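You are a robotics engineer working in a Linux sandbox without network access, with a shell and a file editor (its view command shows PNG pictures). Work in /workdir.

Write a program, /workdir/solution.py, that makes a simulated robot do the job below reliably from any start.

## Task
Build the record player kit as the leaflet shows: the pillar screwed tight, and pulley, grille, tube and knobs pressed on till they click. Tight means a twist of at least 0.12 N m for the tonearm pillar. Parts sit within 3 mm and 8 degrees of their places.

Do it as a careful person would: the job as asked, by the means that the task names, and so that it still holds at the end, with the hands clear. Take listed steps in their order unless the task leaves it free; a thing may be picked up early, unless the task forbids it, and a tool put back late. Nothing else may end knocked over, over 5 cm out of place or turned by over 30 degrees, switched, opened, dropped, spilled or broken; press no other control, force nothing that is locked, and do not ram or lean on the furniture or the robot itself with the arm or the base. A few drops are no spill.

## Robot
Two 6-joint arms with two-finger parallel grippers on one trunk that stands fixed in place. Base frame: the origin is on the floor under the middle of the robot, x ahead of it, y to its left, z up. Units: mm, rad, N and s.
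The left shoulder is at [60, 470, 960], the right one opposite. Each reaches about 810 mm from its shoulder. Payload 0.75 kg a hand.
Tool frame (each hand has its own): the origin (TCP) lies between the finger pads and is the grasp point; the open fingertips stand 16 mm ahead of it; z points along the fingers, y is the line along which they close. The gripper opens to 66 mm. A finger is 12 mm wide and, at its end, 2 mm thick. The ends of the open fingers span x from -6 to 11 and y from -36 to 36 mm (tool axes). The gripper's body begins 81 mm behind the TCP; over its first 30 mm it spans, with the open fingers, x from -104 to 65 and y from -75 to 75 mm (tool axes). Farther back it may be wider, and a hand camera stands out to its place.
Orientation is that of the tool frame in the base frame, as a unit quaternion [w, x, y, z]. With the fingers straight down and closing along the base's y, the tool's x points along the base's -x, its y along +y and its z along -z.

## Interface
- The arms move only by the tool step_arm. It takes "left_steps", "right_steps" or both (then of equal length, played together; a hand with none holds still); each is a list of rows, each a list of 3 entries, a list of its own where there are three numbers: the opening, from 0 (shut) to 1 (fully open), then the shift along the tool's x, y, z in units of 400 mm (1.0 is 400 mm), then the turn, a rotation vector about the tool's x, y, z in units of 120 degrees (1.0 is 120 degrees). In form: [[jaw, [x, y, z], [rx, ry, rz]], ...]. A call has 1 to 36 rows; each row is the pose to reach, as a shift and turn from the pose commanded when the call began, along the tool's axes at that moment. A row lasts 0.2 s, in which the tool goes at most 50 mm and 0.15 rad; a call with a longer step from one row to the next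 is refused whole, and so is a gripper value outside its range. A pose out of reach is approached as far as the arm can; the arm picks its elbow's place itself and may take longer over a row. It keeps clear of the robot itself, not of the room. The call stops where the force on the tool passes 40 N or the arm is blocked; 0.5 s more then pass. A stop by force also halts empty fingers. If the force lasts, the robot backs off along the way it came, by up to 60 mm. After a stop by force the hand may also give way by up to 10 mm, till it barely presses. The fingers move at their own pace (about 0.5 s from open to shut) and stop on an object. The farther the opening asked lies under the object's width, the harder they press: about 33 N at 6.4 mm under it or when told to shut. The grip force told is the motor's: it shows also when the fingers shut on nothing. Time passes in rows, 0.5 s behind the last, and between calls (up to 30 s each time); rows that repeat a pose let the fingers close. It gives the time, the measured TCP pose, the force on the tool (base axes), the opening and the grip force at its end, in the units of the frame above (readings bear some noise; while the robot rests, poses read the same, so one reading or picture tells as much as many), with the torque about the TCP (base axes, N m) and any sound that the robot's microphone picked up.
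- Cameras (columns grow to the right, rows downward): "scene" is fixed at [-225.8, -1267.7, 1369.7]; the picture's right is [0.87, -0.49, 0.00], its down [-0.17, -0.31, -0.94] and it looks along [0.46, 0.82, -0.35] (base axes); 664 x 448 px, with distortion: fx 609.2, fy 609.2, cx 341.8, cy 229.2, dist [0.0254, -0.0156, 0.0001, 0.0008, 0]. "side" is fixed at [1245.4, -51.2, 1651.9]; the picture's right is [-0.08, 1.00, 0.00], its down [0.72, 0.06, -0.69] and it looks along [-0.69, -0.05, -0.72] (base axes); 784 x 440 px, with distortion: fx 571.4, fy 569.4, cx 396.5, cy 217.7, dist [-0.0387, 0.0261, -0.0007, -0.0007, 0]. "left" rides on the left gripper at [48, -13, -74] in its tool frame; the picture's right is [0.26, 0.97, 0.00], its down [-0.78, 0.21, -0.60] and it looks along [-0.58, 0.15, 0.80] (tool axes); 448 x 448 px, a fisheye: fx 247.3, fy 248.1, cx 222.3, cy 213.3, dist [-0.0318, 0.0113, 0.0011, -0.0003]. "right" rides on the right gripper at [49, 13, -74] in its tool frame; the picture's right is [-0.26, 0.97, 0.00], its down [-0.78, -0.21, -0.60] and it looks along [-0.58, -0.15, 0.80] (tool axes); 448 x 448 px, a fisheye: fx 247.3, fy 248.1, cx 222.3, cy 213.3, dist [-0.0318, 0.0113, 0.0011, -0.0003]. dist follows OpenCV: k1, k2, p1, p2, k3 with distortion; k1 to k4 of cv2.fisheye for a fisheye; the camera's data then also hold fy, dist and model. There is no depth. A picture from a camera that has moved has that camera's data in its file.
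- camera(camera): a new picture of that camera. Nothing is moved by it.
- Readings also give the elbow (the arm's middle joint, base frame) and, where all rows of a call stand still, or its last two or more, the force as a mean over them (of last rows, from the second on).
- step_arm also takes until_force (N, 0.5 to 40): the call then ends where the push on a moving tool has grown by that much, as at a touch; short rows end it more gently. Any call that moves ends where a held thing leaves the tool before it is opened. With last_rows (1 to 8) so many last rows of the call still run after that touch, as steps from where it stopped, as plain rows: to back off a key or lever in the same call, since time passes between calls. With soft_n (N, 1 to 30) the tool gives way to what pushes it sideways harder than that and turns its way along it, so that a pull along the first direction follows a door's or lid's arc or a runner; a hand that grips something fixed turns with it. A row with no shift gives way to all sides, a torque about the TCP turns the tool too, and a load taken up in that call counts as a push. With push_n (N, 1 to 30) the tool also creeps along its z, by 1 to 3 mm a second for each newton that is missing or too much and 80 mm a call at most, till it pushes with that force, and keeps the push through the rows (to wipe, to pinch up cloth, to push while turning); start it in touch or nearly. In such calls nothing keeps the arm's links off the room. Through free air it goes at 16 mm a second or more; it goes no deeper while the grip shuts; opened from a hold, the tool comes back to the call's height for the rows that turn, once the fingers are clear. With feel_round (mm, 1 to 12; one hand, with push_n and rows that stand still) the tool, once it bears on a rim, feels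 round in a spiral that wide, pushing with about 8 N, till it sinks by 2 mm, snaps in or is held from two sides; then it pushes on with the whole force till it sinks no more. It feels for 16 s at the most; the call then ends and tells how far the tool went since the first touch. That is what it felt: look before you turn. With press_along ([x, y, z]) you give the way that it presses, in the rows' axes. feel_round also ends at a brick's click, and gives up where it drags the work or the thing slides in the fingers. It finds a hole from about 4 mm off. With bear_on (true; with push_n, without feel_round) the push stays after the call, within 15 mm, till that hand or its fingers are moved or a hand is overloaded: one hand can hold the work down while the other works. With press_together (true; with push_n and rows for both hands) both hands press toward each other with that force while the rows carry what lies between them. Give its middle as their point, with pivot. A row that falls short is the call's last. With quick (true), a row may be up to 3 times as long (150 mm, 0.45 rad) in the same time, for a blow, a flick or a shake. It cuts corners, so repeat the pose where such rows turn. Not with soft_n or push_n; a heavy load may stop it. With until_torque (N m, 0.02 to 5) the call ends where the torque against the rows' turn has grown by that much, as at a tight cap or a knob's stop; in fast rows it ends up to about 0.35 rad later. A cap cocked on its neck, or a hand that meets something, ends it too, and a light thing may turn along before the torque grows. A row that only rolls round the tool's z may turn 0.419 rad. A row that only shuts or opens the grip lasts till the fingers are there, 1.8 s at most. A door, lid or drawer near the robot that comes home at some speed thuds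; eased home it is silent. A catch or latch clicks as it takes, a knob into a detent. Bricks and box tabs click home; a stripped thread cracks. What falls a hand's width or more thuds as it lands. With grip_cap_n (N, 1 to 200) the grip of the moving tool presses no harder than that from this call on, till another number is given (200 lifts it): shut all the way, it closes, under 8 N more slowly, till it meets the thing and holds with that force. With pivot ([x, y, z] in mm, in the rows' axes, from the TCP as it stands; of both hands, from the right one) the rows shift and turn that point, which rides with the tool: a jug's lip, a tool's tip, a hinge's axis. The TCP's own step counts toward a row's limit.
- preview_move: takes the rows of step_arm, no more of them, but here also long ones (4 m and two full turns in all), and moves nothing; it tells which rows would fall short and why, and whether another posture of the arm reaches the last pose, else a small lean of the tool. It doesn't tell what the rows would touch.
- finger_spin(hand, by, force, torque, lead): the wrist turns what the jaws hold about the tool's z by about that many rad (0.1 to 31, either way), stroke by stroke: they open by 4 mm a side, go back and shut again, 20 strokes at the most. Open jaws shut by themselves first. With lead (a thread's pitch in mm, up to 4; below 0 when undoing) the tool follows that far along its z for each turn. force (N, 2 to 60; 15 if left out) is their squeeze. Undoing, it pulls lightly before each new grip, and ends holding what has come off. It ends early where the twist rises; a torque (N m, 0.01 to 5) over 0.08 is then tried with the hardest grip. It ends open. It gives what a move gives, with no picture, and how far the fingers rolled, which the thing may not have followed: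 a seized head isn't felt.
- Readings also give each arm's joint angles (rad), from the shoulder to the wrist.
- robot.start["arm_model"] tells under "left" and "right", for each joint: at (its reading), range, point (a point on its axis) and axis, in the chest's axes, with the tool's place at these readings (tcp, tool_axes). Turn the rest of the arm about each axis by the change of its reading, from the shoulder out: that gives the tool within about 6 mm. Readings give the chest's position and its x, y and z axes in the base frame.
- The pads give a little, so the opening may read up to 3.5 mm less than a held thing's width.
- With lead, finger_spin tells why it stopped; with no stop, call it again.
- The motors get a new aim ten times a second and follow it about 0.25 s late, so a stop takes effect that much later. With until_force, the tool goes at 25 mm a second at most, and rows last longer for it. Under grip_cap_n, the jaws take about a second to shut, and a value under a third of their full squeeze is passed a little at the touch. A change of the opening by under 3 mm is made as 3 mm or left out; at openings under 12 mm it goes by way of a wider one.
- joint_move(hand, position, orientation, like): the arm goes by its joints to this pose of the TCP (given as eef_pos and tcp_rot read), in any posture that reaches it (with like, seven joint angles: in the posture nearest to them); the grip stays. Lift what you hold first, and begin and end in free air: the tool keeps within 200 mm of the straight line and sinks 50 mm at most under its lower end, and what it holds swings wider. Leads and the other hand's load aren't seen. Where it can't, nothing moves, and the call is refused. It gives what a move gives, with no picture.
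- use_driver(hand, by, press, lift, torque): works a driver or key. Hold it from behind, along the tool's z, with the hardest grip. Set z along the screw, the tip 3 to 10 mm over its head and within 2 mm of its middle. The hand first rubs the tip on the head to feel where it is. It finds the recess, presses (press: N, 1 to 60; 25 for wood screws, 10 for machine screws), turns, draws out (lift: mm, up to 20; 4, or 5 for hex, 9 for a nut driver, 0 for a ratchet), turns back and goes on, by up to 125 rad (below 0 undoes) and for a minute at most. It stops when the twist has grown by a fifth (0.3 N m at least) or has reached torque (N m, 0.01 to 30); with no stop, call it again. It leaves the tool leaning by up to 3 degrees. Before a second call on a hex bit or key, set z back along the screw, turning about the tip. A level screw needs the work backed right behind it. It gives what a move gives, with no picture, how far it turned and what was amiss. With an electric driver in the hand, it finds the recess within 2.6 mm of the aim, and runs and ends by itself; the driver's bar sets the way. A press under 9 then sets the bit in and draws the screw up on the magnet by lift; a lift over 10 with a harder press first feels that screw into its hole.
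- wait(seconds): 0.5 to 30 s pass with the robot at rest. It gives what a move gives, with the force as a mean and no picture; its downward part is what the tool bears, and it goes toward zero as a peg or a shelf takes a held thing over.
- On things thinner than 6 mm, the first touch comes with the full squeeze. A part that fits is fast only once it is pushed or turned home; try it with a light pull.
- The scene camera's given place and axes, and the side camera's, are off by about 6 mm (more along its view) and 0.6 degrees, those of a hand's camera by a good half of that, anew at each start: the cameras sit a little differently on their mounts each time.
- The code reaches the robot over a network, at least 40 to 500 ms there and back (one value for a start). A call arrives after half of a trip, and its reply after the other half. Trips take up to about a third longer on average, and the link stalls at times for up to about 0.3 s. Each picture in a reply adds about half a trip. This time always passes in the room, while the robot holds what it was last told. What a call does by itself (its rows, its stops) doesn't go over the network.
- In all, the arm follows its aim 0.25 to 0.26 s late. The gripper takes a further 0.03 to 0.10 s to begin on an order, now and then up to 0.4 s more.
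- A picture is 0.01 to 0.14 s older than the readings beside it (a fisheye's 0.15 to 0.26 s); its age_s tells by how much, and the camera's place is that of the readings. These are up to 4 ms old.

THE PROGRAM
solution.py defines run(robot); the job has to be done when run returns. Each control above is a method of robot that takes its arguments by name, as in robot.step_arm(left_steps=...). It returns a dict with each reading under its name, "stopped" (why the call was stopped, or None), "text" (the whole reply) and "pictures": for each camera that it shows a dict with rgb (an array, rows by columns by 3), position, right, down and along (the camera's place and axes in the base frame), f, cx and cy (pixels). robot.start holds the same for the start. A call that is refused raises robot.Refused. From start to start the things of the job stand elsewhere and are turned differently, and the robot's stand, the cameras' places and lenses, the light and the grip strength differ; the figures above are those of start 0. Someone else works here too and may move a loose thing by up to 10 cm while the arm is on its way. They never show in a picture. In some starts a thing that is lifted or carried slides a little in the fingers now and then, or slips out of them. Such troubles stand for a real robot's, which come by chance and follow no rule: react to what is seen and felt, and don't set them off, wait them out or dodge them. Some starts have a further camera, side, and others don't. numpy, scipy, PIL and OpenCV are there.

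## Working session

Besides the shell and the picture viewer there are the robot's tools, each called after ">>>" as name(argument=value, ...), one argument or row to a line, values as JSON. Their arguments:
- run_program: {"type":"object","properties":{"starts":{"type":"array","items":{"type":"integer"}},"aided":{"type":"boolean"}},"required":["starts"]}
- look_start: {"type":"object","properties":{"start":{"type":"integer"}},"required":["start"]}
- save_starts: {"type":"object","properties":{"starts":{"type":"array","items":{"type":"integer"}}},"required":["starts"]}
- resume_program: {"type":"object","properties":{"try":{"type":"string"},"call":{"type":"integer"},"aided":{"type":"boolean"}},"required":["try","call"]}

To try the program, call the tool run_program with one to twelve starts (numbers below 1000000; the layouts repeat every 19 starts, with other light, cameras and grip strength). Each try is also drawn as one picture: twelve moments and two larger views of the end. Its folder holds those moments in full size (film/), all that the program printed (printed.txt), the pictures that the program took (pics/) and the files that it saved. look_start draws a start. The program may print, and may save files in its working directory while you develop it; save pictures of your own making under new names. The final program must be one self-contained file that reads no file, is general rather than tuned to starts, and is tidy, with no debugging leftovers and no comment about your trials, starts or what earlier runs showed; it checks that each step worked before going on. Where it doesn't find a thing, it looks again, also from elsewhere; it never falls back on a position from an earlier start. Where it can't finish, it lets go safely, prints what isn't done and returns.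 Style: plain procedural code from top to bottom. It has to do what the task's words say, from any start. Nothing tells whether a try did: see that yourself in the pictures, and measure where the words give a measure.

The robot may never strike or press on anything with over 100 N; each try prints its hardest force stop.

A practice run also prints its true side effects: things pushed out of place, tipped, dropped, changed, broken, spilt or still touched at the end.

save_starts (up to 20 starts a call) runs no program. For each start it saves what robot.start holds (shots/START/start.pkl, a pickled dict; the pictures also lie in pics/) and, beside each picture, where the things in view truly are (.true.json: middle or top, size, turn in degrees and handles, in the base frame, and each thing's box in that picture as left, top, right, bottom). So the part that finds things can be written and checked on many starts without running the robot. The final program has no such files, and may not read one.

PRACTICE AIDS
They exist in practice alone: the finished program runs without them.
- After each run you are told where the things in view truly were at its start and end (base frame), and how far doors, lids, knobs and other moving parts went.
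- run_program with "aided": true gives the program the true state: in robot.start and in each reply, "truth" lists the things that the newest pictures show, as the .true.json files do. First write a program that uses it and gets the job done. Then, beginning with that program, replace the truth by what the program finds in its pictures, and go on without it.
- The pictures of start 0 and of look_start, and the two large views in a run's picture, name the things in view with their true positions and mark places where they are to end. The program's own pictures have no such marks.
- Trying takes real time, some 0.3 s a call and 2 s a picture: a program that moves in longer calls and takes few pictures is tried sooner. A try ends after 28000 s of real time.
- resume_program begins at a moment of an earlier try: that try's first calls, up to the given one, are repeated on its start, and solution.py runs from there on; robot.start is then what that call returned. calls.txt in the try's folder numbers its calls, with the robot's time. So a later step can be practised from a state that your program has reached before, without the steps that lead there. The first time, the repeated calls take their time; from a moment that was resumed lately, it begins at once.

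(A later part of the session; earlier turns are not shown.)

```bash
cd /workdir; python3 - <<'E'
import cv2,numpy as np
ims=[cv2.imread(f'shots/{s}/pics/000_side.png') for s in range(20)]
print([i.shape for i in ims])
ims=[cv2.resize(i,(784,440))[120:440,100:784] for i in ims]
cv2.imwrite('v/a.png',np.vstack([np.hstack(ims[i*3+1:i*3+4]) for i in range(4)]))
E
```

```text
[(440, 784, 3), (440, 784, 3), (440, 784, 3), (440, 784, 3), (440, 784, 3), (440, 784, 3), (440, 784, 3), (440, 784, 3), (440, 784, 3), (440, 784, 3), (440, 784, 3), (440, 784, 3), (440, 784, 3), (440, 784, 3), (440, 784, 3), (440, 784, 3), (440, 784, 3), (440, 784, 3), (440, 784, 3), (440, 784, 3)]
```

View /workdir/v/a.png

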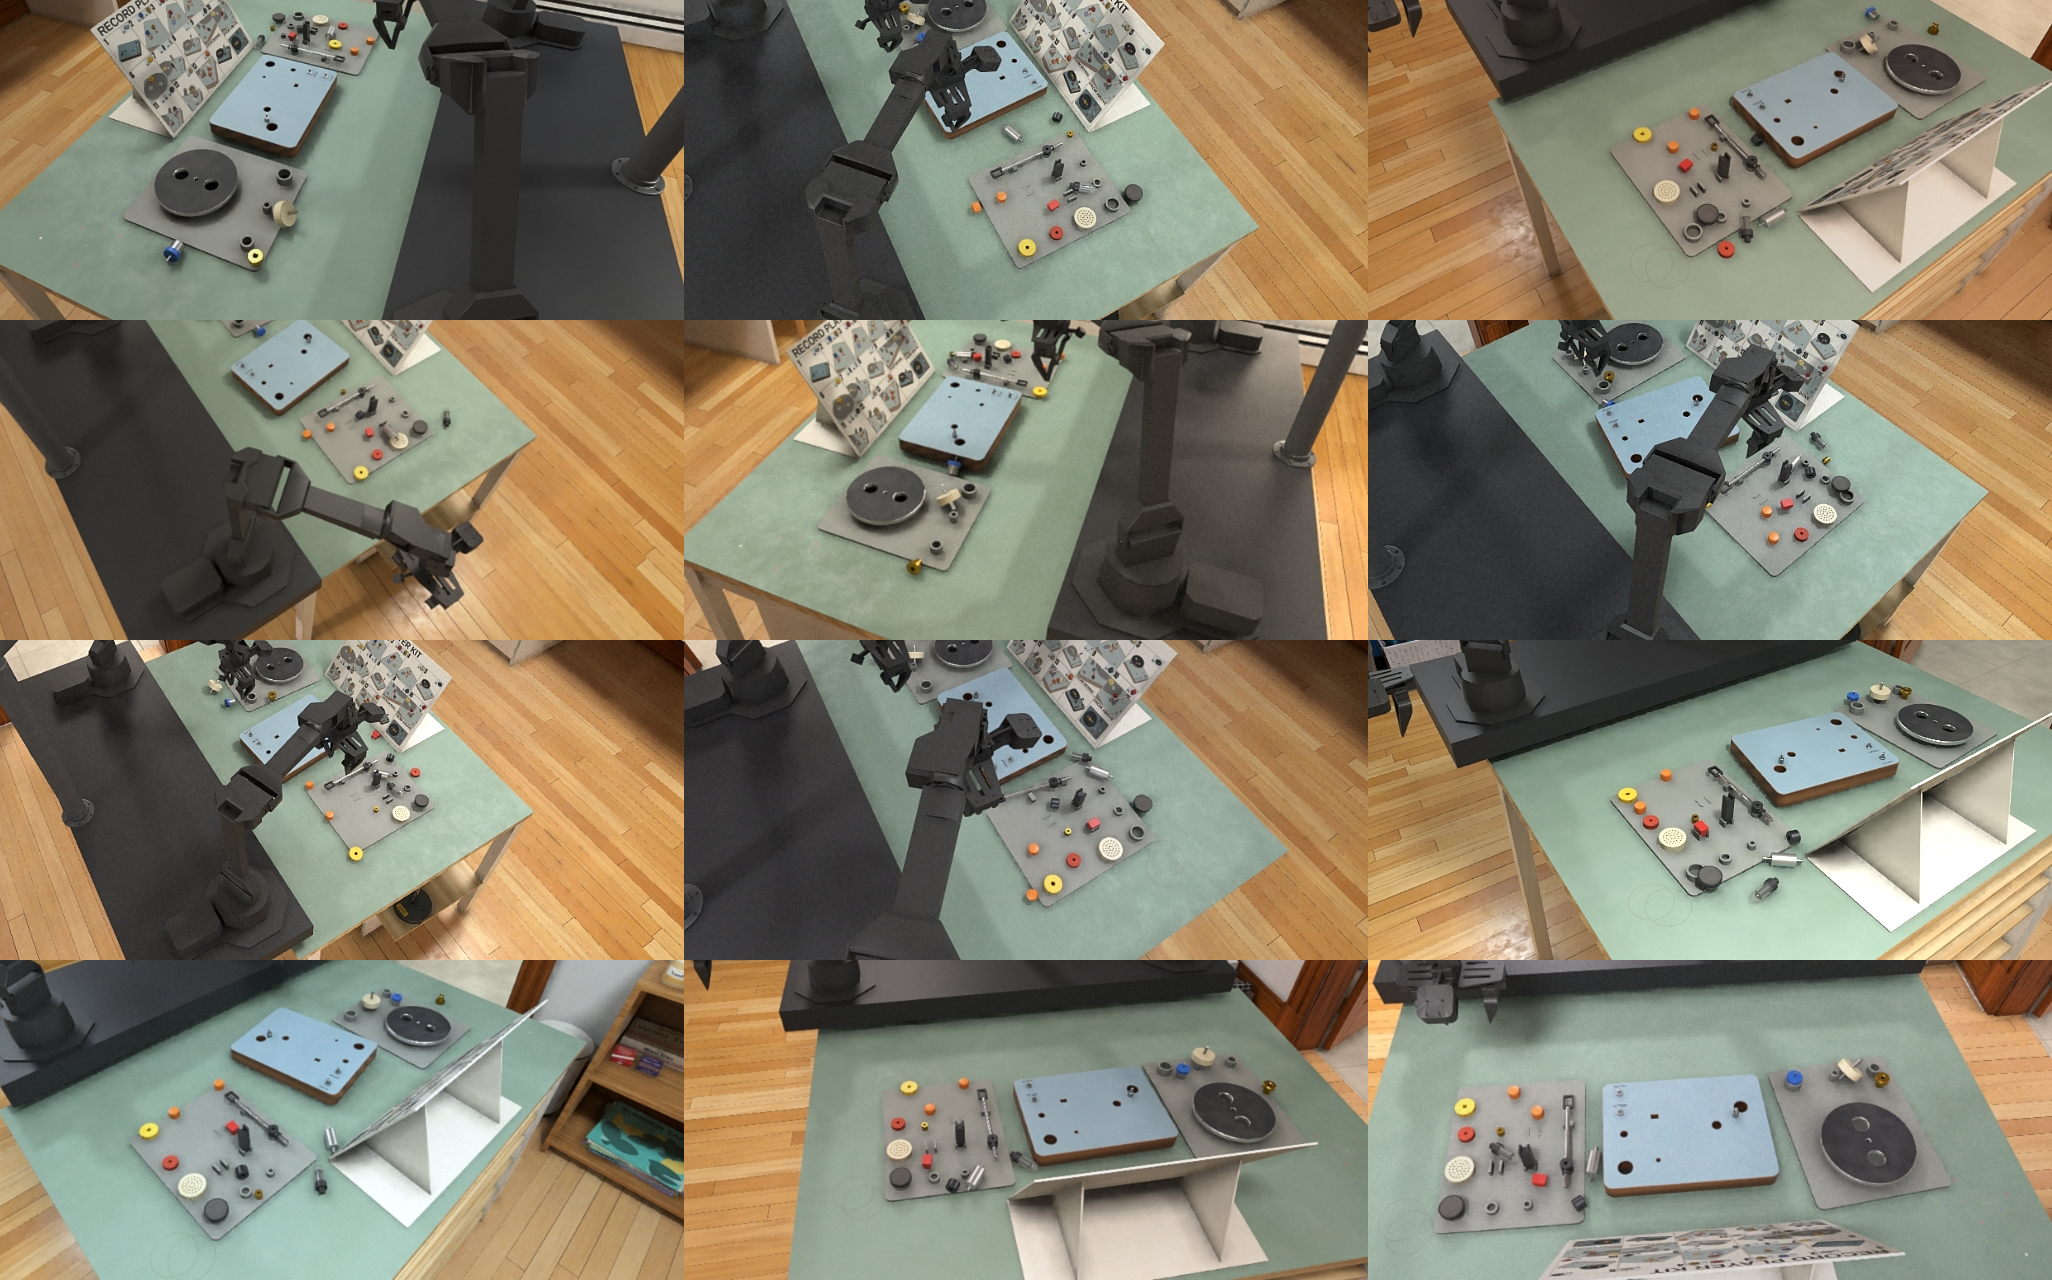

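```bash
cd /workdir; cat > solution.py <<'E'
import numpy as np, time, os, pickle
from scipy.spatial.transform import Rotation as Ro
def qR(q): return Ro.from_quat([q[1],q[2],q[3],q[0]]).as_matrix()
def run(robot):
    s=robot.start
    print(os.getcwd(), list(s.keys()))
    print(s.get('truth'))
    cmd={h:[np.array(s[h+'_eef_pos']),qR(s[h+'_tcp_rot'])] for h in('left','right')}
    def go(h,p,R,jaw=1):
        p0,R0=cmd[h]
        d=R0.T@(np.array(p)-p0); r=Ro.from_matrix(R0.T@R).as_rotvec()
        n=int(max(np.linalg.norm(d)/40,np.linalg.norm(r)/.13))+1
        rows=[[jaw,list(d*min(i,n)/n/400),list(r*min(i,n)/n/np.radians(120))] for i in range(1,n+3)]
        t=time.time()
        pv=robot.preview_move(**{h+'_steps':rows})
        print('PREVIEW',{k:v for k,v in pv.items() if k not in('pictures','truth')},time.time()-t)
        t=time.time()
        o=robot.step_arm(**{h+'_steps':rows})
        print(p,time.time()-t,list(o['pictures']),[k for k in o],o['text'])
        cmd[h]=[np.array(p,float),R]
        return o
    D=np.diag([-1.,1,-1])
    def Rr(yaw,pitch): return Ro.from_euler('ZY',[yaw,-pitch],degrees=True).as_matrix()@D
    for p,y,pi in [([560,170,1000],0,20),([640,170,960],-10,25),([620,170,880],-10,20),([640,70,960],-10,30),([620,70,880],-20,30)]:
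        o=go('left',p,Rr(y,pi))
        t=time.time()
        o=robot.camera(camera='left'); print(time.time()-t,o['text'],[k for k in o])
    go('left',[400,350,1050],D)
    for p,y,pi in [([450,-400,1050],0,0),([560,-100,1000],20,20),([630,-60,960],25,32),([610,-60,880],25,32)]:
        o=go('right',p,Rr(y,pi))
        o=robot.camera(camera='right')
    print(o['truth'])
E
```

```text
(no output)
```

>>> run_program(
  starts=[0],
  aided=true,
)

```text
start 0: the program ran to its end; ended at 23 s after 29 calls; force stops 0; side effects: none; picture: runs/002_start0/film.png
truly, at the start (base frame, mm): player plinth middle [550.0, 70.0, 772.0], turned -90.0 degrees; brass bearing bush middle [514.0, 237.0, 752.0], turned -27.0 degrees; small motor middle [444.0, 231.0, 755.0], turned -3.0 degrees; rubber idler wheel middle [511.0, -314.0, 751.0], turned -91.0 degrees; drive hub middle [447.0, 339.0, 770.0], turned 48.0 degrees; turntable platter middle [600.0, 380.0, 765.0], turned 0.0 degrees; singles adapter middle [440.0, -333.0, 751.0], turned -90.0 degrees; forked arm rest middle [590.0, -210.0, 782.0], turned -90.0 degrees; tonearm middle [547.0, -145.0, 764.0], turned -90.0 degrees; counterweight middle [519.0, -92.0, 749.0], turned -11.0 degrees; pickup cartridge middle [569.0, -262.0, 758.0], turned -180.0 degrees; small speaker middle [724.0, -314.0, 755.0], turned 152.0 degrees; motor pulley middle [623.0, -220.0, 753.0], turned 31.0 degrees; tonearm pillar middle [690.0, -222.0, 757.0], turned 114.0 degrees; speaker grille middle [590.0, -333.0, 753.0], turned -90.0 degrees; amplifier tube middle [681.0, -156.0, 756.0], turned 51.0 degrees
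truly, at the end (base frame, mm): player plinth middle [550.0, 70.0, 772.0], turned -90.0 degrees; brass bearing bush middle [514.0, 237.0, 752.0], turned -27.0 degrees; small motor middle [444.0, 231.0, 755.0], turned -3.0 degrees; rubber idler wheel middle [511.0, -314.0, 751.0], turned -91.0 degrees; drive hub middle [447.0, 339.0, 770.0], turned 48.0 degrees; turntable platter middle [600.0, 380.0, 765.0], turned 0.0 degrees; singles adapter middle [440.0, -333.0, 751.0], turned -90.0 degrees; forked arm rest middle [590.0, -210.0, 782.0], turned -90.0 degrees; tonearm middle [547.0, -145.0, 764.0], turned -90.0 degrees; counterweight middle [519.0, -92.0, 749.0], turned -11.0 degrees; pickup cartridge middle [569.0, -262.0, 758.0], turned -180.0 degrees; small speaker middle [724.0, -314.0, 755.0], turned 152.0 degrees; motor pulley middle [623.0, -220.0, 753.0], turned 31.0 degrees; tonearm pillar middle [690.0, -222.0, 757.0], turned 114.0 degrees; speaker grille middle [590.0, -333.0, 753.0], turned -90.0 degrees; amplifier tube middle [681.0, -156.0, 756.0], turned 51.0 degrees
8, -304.1, 1120.0]
right joints allow a turn about the tool's z of: [2.618, -3.316]
chest position: [-0.1, -0.1, 960.0]
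chest axes: [[1.0, 0.0, 0.0], [0.0, 1.0, 0.0], [0.0, 0.0, 1.0]]
[{'name': 'player plinth', 'centre': [550.0, 70.0, 772.0], 'size': [300.0, 220.0, 64.0], 'yaw': -90.0, 'tilt': 0, 'foot_top_z': [740.0, 804.0]}, {'name': 'brass bearing bush', 'centre': [514.0, 237.0, 752.0], 'size': [28.0, 28.0, 27.0], 'yaw': -27.0, 'tilt': 71, 'foot_top_z': [729.0, 774.0]}, {'name': 'small motor', 'centre': [444.0, 231.0, 755.0], 'size': [30.0, 30.0, 41.0], 'yaw': -3.0, 'tilt': 81, 'foot_top_z': [731.0, 779.0]}, {'name': 'rubber idler wheel', 'centre': [511.0, -314.0, 751.0], 'size': [30.0, 30.0, 11.0], 'yaw': -91.0, 'tilt': 0, 'foot_top_z': [746.0, 757.0]}, {'name': 'drive hub', 'centre': [447.0, 339.0, 770.0], 'size': [50.0, 50.0, 60.0], 'yaw': 48.0, 'tilt': 44, 'foot_top_z': [724.0, 815.0]}, {'name': 'turntable platter', 'centre': [600.0, 380.0, 765.0], 'size': [170.0, 170.0, 10.0], 'yaw': 0.0, 'tilt': 0, 'foot_top_z': [760.0, 770.0]}, {'name': 'singles adapter', 'centre': [440.0, -333.0, 751.0], 'size': [38.0, 38.0, 11.0], 'yaw': -90.0, 'tilt': 0, 'foot_top_z': [746.0, 757.0]}, {'name': 'forked arm rest', 'centre': [590.0, -210.0, 782.0], 'size': [18.0, 14.0, 70.0], 'yaw': -90.0, 'tilt': 0, 'foot_top_z': [747.0, 817.0]}, {'name': 'tonearm', 'centre': [547.0, -145.0, 764.0], 'size': [22.0, 194.0, 16.0], 'yaw': -90.0, 'tilt': 0, 'foot_top_z': [756.0, 772.0]}, {'name': 'counterweight', 'centre': [519.0, -92.0, 749.0], 'size': [24.0, 18.0, 24.0], 'yaw': -11.0, 'tilt': 90, 'foot_top_z': [740.0, 758.0]}, {'name': 'pickup cartridge', 'centre': [569.0, -262.0, 758.0], 'size': [18.0, 24.0, 24.0], 'yaw': -180.0, 'tilt': 0, 'foot_top_z': [746.0, 770.0]}, {'name': 'small speaker', 'centre': [724.0, -314.0, 755.0], 'size': [42.0, 42.0, 23.0], 'yaw': 152.0, 'tilt': 57, 'foot_top_z': [729.0, 782.0]},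 {'name': 'motor pulley', 'centre': [623.0, -220.0, 753.0], 'size': [14.0, 14.0, 14.0], 'yaw': 31.0, 'tilt': 0, 'foot_top_z': [746.0, 760.0]}, {'name': 'tonearm pillar', 'centre': [690.0, -222.0, 757.0], 'size': [23.0, 23.0, 70.0], 'yaw': 114.0, 'tilt': 90, 'foot_top_z': [743.0, 771.0]}, {'name': 'speaker grille', 'centre': [590.0, -333.0, 753.0], 'size': [50.0, 50.0, 14.0], 'yaw': -90.0, 'tilt': 0, 'foot_top_z': [746.0, 760.0]}, {'name': 'amplifier tube', 'centre': [681.0, -156.0, 756.0], 'size': [22.0, 22.0, 65.0], 'yaw': 51.0, 'tilt': 91, 'foot_top_z': [742.0, 771.0]}]
```

```bash
cd /workdir; ls runs/002_start0 runs/002_start0/*/; head -c 7000 runs/002_start0/printed.txt | cut -c1-900; cat runs/002_start0/calls.txt | cut -c1-200
```

```text
runs/002_start0:
calls.txt
film
film.png
pics
printed.txt
solution.py

runs/002_start0/film/:
00_0s.png
01_0s.png
02_6s.png
03_6s.png
04_6s.png
05_13s.png
06_13s.png
07_19s.png
08_19s.png
09_19s.png
10_23s.png
11_23s.png

runs/002_start0/pics/:
000_left.json
000_left.png
000_right.json
000_right.png
000_scene.json
000_scene.png
000_side.json
000_side.png
003_left.json
003_left.png
006_left.json
006_left.png
010_left.json
010_left.png
013_left.json
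013_left.png
016_left.json
016_left.png
022_right.json
022_right.png
026_right.json
026_right.png
029_right.json
029_right.png
032_right.json
032_right.png
/workdir/runs/002_start0 ['stopped', 'text', 'clock', 'left_eef_pos', 'left_tcp_rot', 'left_ft_force', 'left_torque', 'left_gripper_width', 'left_grip_force', 'left_joint angles', 'left_elbow', 'right_eef_pos', 'right_tcp_rot', 'right_ft_force', 'right_torque', 'right_gripper_width', 'right_grip_force', 'right_joint angles', 'right_elbow', 'chest position', 'chest axes', 'truth', 'pictures', 'arm_model']
[{'name': 'player plinth', 'centre': [550.0, 70.0, 772.0], 'size': [300.0, 220.0, 64.0], 'yaw': -90.0, 'tilt': 0, 'foot_top_z': [740.0, 804.0]}, {'name': 'brass bearing bush', 'centre': [514.0, 237.0, 752.0], 'size': [28.0, 28.0, 27.0], 'yaw': -27.0, 'tilt': 71, 'foot_top_z': [729.0, 774.0]}, {'name': 'small motor', 'centre': [444.0, 231.0, 755.0], 'size': [30.0, 30.0, 41.0], 'yaw': -3.0, 'tilt': 81, 'foot_top_z': [731.0, 779.0]}, {'name': 'rubber idler wheel', 'centre': [511.0, -314.0, 751.0], 'size': [30.0, 30.0, 11.0], 'yaw': -91.0, 'tilt': 0, 'foot_top_z': [746.0, 757.0]}, {'name': 'drive hub', 'centre': [447.0, 339.0, 770.0], 'size': [50.0, 50.0, 60.0], 'yaw': 48.0, 'tilt': 44, 'foot_top_z': [724.0, 815.0]}, {'name': 'turntable platter', 'centre': [600.0, 380.0, 765.0], 'size': [170.0, 170.0, 10.0], 'yaw': 0.0, 'tilt': 0, 'foot_top_z': [760.0, 770.0]}, {'name': 'singles adapter', 'c
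PREVIEW {'stopped': None, 'text': 'every row is in reach', 'every row is in reach': ''} 0.13562369346618652
[560, 170, 1000] 1.2096531391143799 [] ['stopped', 'text', 'clock', 'left_eef_pos', 'left_tcp_rot', 'left_ft_force', 'left_mean force', 'left_torque', 'left_gripper_width', 'left_grip_force', 'left_joint angles', 'left_elbow', 'right_eef_pos', 'right_tcp_rot', 'right_ft_force', 'right_mean force', 'right_torque', 'right_gripper_width', 'right_grip_force', 'right_joint angles', 'right_elbow', "left joints allow a turn about the tool's z of", 'chest position', 'chest axes', 'truth', 'pictures'] clock: 2.6
left_eef_pos: [556.3, 169.3, 998.6]
left_tcp_rot: [0.166, 0.0, 0.986, -0.003]
left_ft_force: [-9.2, 4.4, -2.3]
left_mean force: [-7.49, 4.87, -2.73]
left_torque: [-0.07, -0.05, 0.02]
left_gripper_width: 66.0
left_grip_force: 0.1
left_joint angles: [0.607, 0.635, 0.0, 0.864, -0.188, 1.367, 0.621]
left_elbow: [245.9, 341.0, 1165.9]
right_eef_pos: [325.3, -716.0, 990.0]
right_tcp_rot: [-0.011, 0.002, 1.0, 0.008]
right_ft_force: [-1.2, -0.4, -0.2]
right_mean force: [-0.07, -0.42, -0.45]
right_torque: [-0.02, -0.08, 0.07]
right_gripper_width: 66.0
right_grip_force: 0.0
right_joint angles: [-0.745, 0.051, 0.0, 1.745, -0.005, 1.374, -0.742]
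right_elbow: [115.0, -521.1, 1257.1]
left joints allow a turn about the tool's z of: [3.665, -2.443]
chest position: [-0.1, -0.1, 960.0]
chest axes: [[1.0, 0.0, 0.0], [0.0, 1.0, 0.0], [0.0, 0.0, 1.0]]
0.8648293018341064 taken ['stopped', 'text', 'taken', 'truth', 'pictures']
PREVIEW {'stopped': None, 'text': 'every row is in reach', 'every row is in reach': ''} 0.11867403984069824
[640, 170, 960] 0.8281233310699463 [] ['stopped', 'text', 'clock', 'left_eef_pos', 'left_tcp_rot', 'left_ft_force', 'left_mean force', 'left_torque', 'left_gripper_width', 'left_grip_force', 'left_joint angles', 'left_elbow', 'right_eef_pos', 'right_tcp_rot', 'right_ft_force', 'right_mean force', 'right_torque', 'right_gripper_width', 'right_grip_force', 'right_joint angles', 'right_elbow', "left joints allow a turn about the tool's z of", 'chest position', 'chest axes', 'truth', 'pictures'] clock: 4.5
left_eef_pos: [640.0, 168.1, 958.5]
left_tcp_rot: [0.21, 0.083, 0.974, -0.021]
left_ft_force: [-8.5, 3.8, -2.0]
left_mean force: [-7.63, 4.1, -1.65]
left_torque: [-0.03, -0.05, 0.03]
left_gripper_width: 66.0
left_grip_force: 0.1
left_joint angles: [0.522, 0.983, 0.0, 0.375, -0.138, 1.382, 0.347]
left_elbow: [305.1, 329.0, 1077.0]
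right_eef_pos: [325.3, -716.0, 990.0]
right_tcp_rot: [-0.011, 0.002, 1.0, 0.008]
right_ft_force: [-1.4, -1.1, -0.4]
right_mean force: [-0.26, -0.34, -0.32]
right_torque: [-0.01, -0.08, 0.07]
right_gripper_width: 66.0
right_grip_force: 0.2
right_joint angles: [-0.745, 0.051, 0.0, 1.745, -0.005, 1.374, -0.742]
right_elbow: [115.0, -521.1, 1257.1]
left joints allow a turn about the tool's z of: [3.316, -2.618]
chest position: [-0.1, -0.1, 960.0]
chest axes: [[1.0, 0.0, 0.0], [0.0, 1.0, 0.0], [0.0, 0.0, 1.0]]
0.6400997638702393 taken ['stopped', 'text', 'taken', 'truth', 'pictures']
PREVIEW {'stopped': None, 'text': 'every row is in reach', 'every row is in reach': ''} 0.11156177520751953
[620, 170, 880] 0.7521524429321289 [] ['stopped', 'text', 'clock', 'left_eef_pos', 'left_tcp_rot', 'left_ft_force', 'left_mean force', 'left_torque', 'left_gripper_width', 'left_grip_force', 'left_joint angles', 'left_elbow', 'right_eef_pos', 'right_tcp_rot', 'right_ft_force', 'right_mean force', 'right_torque', 'right_gripper_width', 'right_grip_force', 'right_joint angles', 'right_elbow', "left joints allow a turn about the tool's z of", 'chest position', 'chest axes', 'truth', 'pictures'] clock: 6.4
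left_eef_pos: [619.8, 172.5, 866.3]
left_tcp_rot: [0.162, 0.083, 0.983, -0.012]
left_ft_force: [10.2, -5.2, -0.4]
left_mean force: [10.3, -6.05, -0.87]
left_torque: [0.05, 0.02, -0.04]
left_gripper_width: 66.0
left_grip_force: 0.1
left_joint angles: [0.524, 0.929, 0.0, 0.763, -0.126, 1.148, 0.387]
left_elbow: [298.9, 331.9, 1092.0]
right_eef_pos: [325.3, -716.0, 990.0]
right_tcp_rot: [-0.011, 0.002, 1.0, 0.008]
right_ft_force: [-0.4, 0.6, 0.3]
right_mean force: [0.17, -0.29, -0.64]
right_torque: [-0.03, -0.07, 0.05]
right_gripper_width: 66.0
right_grip_force: 0.0
right_joint angles: [
1 0.1 s preview_move
2 2.6 s step_arm
3 2.7 s camera
4 2.8 s preview_move
5 4.5 s step_arm
6 4.6 s camera
7 4.8 s preview_move
8 6.4 s step_arm
9 6.5 s camera
10 6.7 s preview_move
11 7.7 s step_arm
12 7.8 s camera
13 8.0 s preview_move
14 9.7 s step_arm
15 9.8 s camera
16 9.9 s preview_move
17 13.0 s step_arm
18 13.1 s preview_move
19 15.9 s step_arm
20 16.0 s camera
21 16.2 s preview_move
22 19.0 s step_arm
23 19.1 s camera
24 19.3 s preview_move
25 20.3 s step_arm
26 20.5 s camera
27 20.6 s preview_move
28 22.3 s step_arm
29 22.4 s camera
```

View /workdir/runs/002_start0/film.png

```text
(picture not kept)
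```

```bash
cd /workdir; cat > rect.py <<'E'
import sys,cv2,json,numpy as np
def load(f):
    c=json.load(open(f.replace('.png','.json'))); c['bgr']=cv2.imread(f); return c
def proj(c,P):
    R=np.array([c['right'],c['down'],c['along']]); q=(P-np.array(c['position']))@R.T
    r=np.hypot(q[...,0],q[...,1])+1e-9; t=np.arctan2(r,q[...,2]); k=c['dist']
    if c['model']=='fisheye':
        td=t*(1+k[0]*t**2+k[1]*t**4+k[2]*t**6+k[3]*t**8)
    else:
        td=np.tan(t); td=td*(1+k[0]*td**2+k[1]*td**4)
    return np.stack([c['cx']+c['f']*td*q[...,0]/r,c['cy']+c['fy']*td*q[...,1]/r],-1)
def plane(c,o,ex,ey,w,h):
    v,u=np.mgrid[0:h,0:w]
    P=np.array(o)+u[...,None]*np.array(ex)+v[...,None]*np.array(ey)
    m=proj(c,P).astype(np.float32)
    return cv2.remap(c['bgr'],m[...,0],m[...,1],cv2.INTER_CUBIC)
E
python3 - <<'E'
from rect import *
ims=[]
for n in ['006_left','010_left','013_left','016_left','029_right','032_right']:
    c=load(f'runs/002_start0/pics/{n}.png')
    s=0.6
    ims.append(plane(c,[880,330,1070],[0,-s,0],[-s*.42,0,-s*.9],900,650))
cv2.imwrite('v/a.png',np.vstack([np.hstack(ims[i:i+2]) for i in(0,2,4)]))
E
```

```text
(no output)
```

View /workdir/v/a.png

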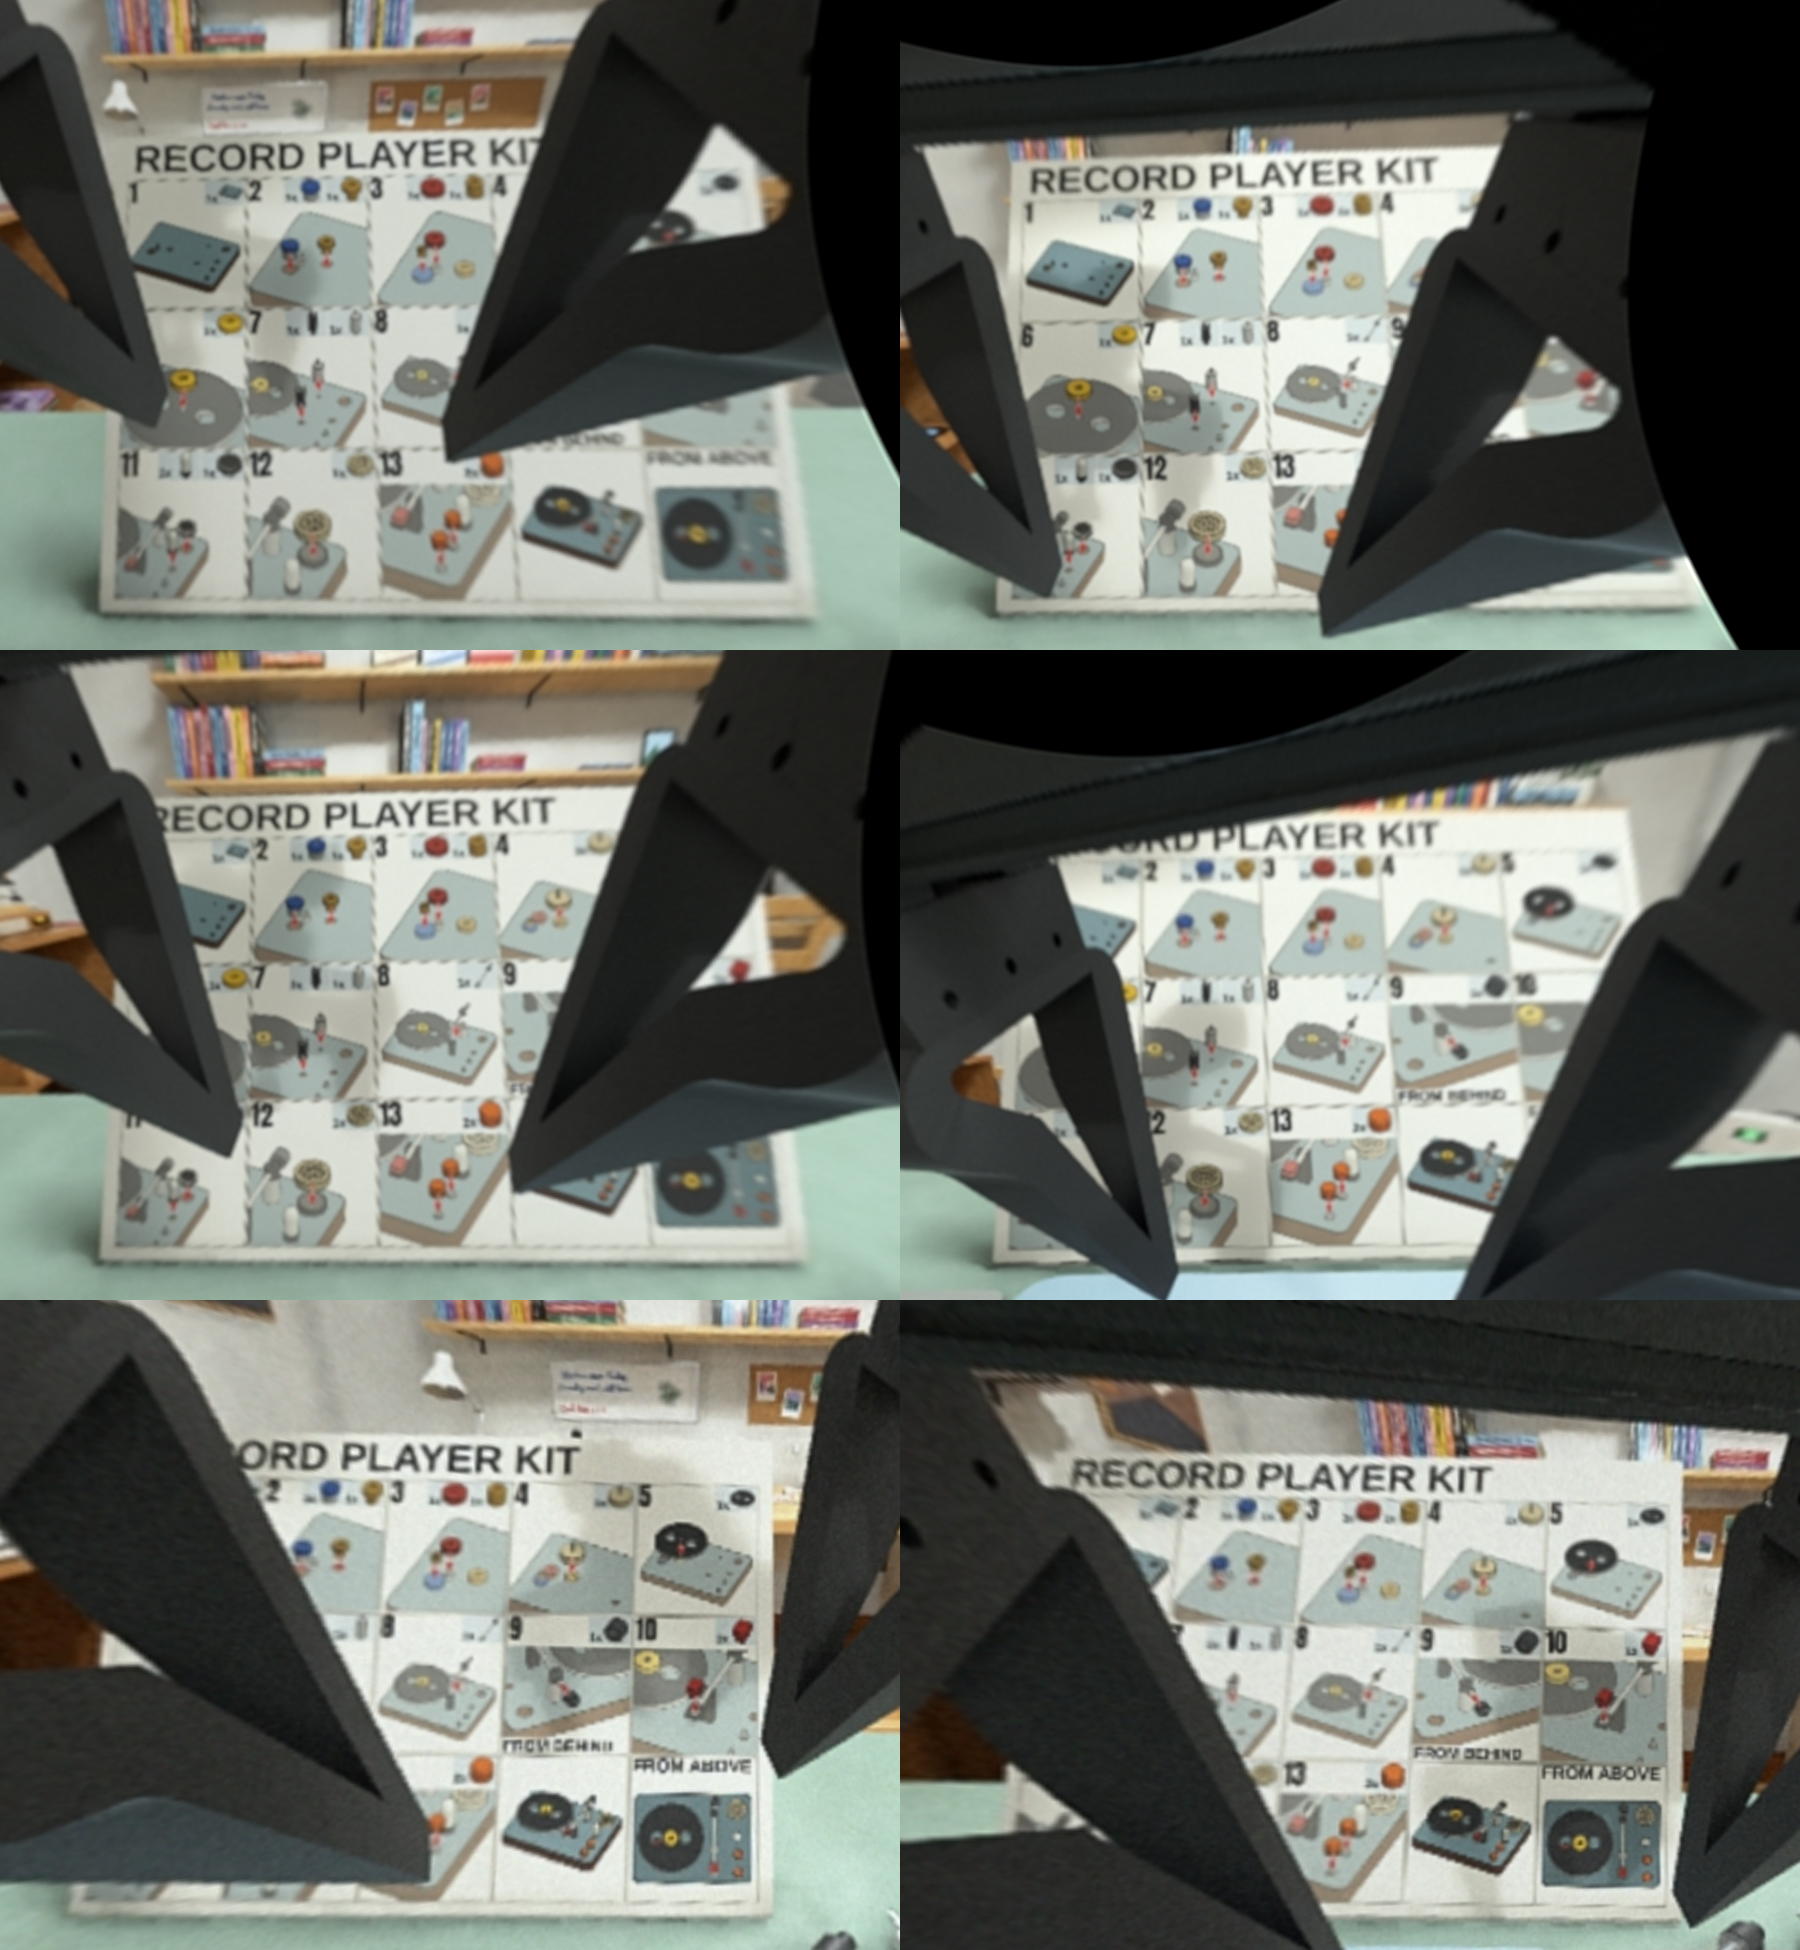

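```bash
cd /workdir; which gcc g++ cc clang tcc; python3 -c "
import pkgutil,sys
print([m.name for m in pkgutil.iter_modules() if 'site-packages' in str(m.module_finder)])"; lscpu | grep -E "Model name|Flags" | cut -c1-1500
mkdir -p dev; cat > dev/kin.py <<'E'
import numpy as np, pickle, time
from scipy.spatial.transform import Rotation as Ro
def qR(q): return Ro.from_quat([q[1],q[2],q[3],q[0]]).as_matrix()
def Rz(a): c,s=np.cos(a),np.sin(a); return np.array([[c,-s,0],[s,c,0],[0,0,1]])
def Ry(a): c,s=np.cos(a),np.sin(a); return np.array([[c,0,s],[0,1,0],[-s,0,c]])
def Rx(a): c,s=np.cos(a),np.sin(a); return np.array([[1,0,0],[0,c,-s],[0,s,c]])
SH={'left':np.array([60,470,960.]),'right':np.array([60,-470,960.])}
L1=np.hypot(300,60);A1=np.arctan2(60,300);L2=300.;L3=199.6
def q6(h,j):
    q=np.array(j)[[0,1,3,4,5,6]]
    return q*[-1,1,1,-1,1,-1] if h=='left' else q
def fk(h,q,L3=L3):
    A=Rz(q[0]);e=SH[h]+A@Ry(q[1])@[60,0,300];B=A@Ry(q[1]+q[2]);w=e+B[:,2]*L2
    R=B@Rz(q[3])@Ry(q[4])@Rz(q[5]);return w+R[:,2]*L3,R
def jac(h,q):
    A=Rz(q[0]);e=SH[h]+A@Ry(q[1])@[60,0,300];B=A@Ry(q[1]+q[2]);w=e+B[:,2]*L2
    C=B@Rz(q[3]);R=C@Ry(q[4]);p=w+R[:,2]*L3
    ax=np.array([[0,0,1],A[:,1],A[:,1],B[:,2],C[:,1],R[:,2]]);o=np.array([SH[h],SH[h],e,w,w,w])
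    return np.vstack([np.cross(ax,p-o).T,ax.T])
def ik(h,p,R):
    w=np.array(p)-R[:,2]*L3-SH[h];a=np.arctan2(w[1],w[0]);r=np.hypot(w[0],w[1]);d=np.linalg.norm(w)
    b=np.arccos((d*d-L1*L1-L2*L2)/(2*L1*L2));u=np.arctan2(r,w[2])-np.arctan2(L2*np.sin(b),L1+L2*np.cos(b))
    M=(Rz(a)@Ry(u+b)).T@R
    return np.array([a,u-A1,b+A1,np.arctan2(M[1,2],M[0,2]),np.arccos(M[2,2]),np.arctan2(M[2,1],-M[2,0])])
D=np.diag([-1.,1,-1])
def Rr(yaw,pitch,roll=0,spin=0): return Ro.from_euler('ZYX',[yaw,-pitch,roll],degrees=True).as_matrix()@D@Rz(np.radians(spin))
class Bot:
    def __init__(s,robot):
        s.r=robot;s.o=robot.start;s.log=[]
        s.cmd={h:[np.array(s.o[h+'_eef_pos']),qR(s.o[h+'_tcp_rot'])] for h in('left','right')}
    def rec(s,h,o,tag):
        s.o=o;s.log.append(dict(h=h,tag=tag,cmd=s.cmd[h],o={k:v for k,v in o.items() if k!='pictures'}))
    def path(s,h,poses,jaw=1,tag='',**kw):
        p0,R0=s.cmd[h]
        rows=[[jaw,list(R0.T@(np.array(p)-p0)/400),list(Ro.from_matrix(R0.T@R).as_rotvec()/np.radians(120))] for p,R in poses]
        o=s.r.step_arm(**{h+'_steps':rows},**kw);s.cmd[h]=[np.array(poses[-1][0],float),poses[-1][1]];s.rec(h,o,tag)
        if o['stopped']: print('STOP',tag,o['stopped'])
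        return o
    def go(s,h,p,R,jaw=1,hold=2,tag='',v=40,**kw):
        p0,R0=s.cmd[h];d=np.array(p)-p0;r=Ro.from_matrix(R0.T@R).as_rotvec()
        n=int(max(np.linalg.norm(d)/v,np.linalg.norm(r)/.13))+1
        return s.path(h,[(p0+d*min(i,n)/n,R0@Ro.from_rotvec(r*min(i,n)/n).as_matrix()) for i in range(1,n+1+hold)],jaw,tag,**kw)
    def jm(s,h,p,R,tag='jm'):
        q=Ro.from_matrix(R).as_quat()
        o=s.r.joint_move(hand=h,position=[float(x) for x in p],orientation=[q[3],q[0],q[1],q[2]]);s.cmd[h]=[np.array(p,float),R];s.rec(h,o,tag);return o
    def pic(s,h,tag=''):
        o=s.r.camera(camera=h);s.log.append(dict(h=h,tag=tag,pic=o['pictures'][h],truth=o.get('truth'),cmd=s.cmd.get(h),o={k:v for k,v in s.o.items() if k!='pictures'}));return o['pictures'][h]
    def save(s): pickle.dump(s.log,open('log.pkl','wb'))
E
cat > solution.py <<'E'
import sys; sys.path.insert(0,'/workdir/dev')
from kin import *
def run(robot):
    b=Bot(robot);t=time.time();print(t)
    h='right'
    o=b.jm(h,[430,-300,950],Rr(20,0)); print(o['text'])
    b.go(h,*b.cmd[h],tag='still')
    for P in ([430,-300,900],[520,-130,880]):
        b.go(h,P,Rr(20,0),tag='goto')
        q0=ik(h,*b.cmd[h])
        for k in list(range(1,9))+list(range(7,-9,-1))+list(range(-7,1)):
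            b.go(h,*fk(h,q0+k*np.array([.004,.004,.005,.01,.01,.01])),hold=1,tag='ramp')
        for i in range(3): b.rec(h,robot.wait(seconds=2),'wait')
    rng=np.random.default_rng(0)
    for i in range(25):
        a=rng.uniform(0,.9);r=rng.uniform(300,540)
        b.go(h,SH[h]+[r*np.cos(a),r*np.sin(a),rng.uniform(-70,0)],Rr(np.degrees(a),rng.uniform(0,30),rng.uniform(-20,20),rng.uniform(-60,60)),tag='rand')
    b.save();print(time.time()-t,time.time())
E
```

```text
['OpenGL', 'PIL', 'absl', 'etils', 'fsspec', 'glfw', 'importlib_resources', 'mujoco', 'numpy', 'scipy', 'typing_extensions', 'zipp']which: no gcc in (/usr/local/sbin:/usr/local/bin:/usr/sbin:/usr/bin:/sbin:/bin)
which: no g++ in (/usr/local/sbin:/usr/local/bin:/usr/sbin:/usr/bin:/sbin:/bin)
which: no cc in (/usr/local/sbin:/usr/local/bin:/usr/sbin:/usr/bin:/sbin:/bin)
which: no clang in (/usr/local/sbin:/usr/local/bin:/usr/sbin:/usr/bin:/sbin:/bin)
which: no tcc in (/usr/local/sbin:/usr/local/bin:/usr/sbin:/usr/bin:/sbin:/bin)
bash: lscpu: command not found
```

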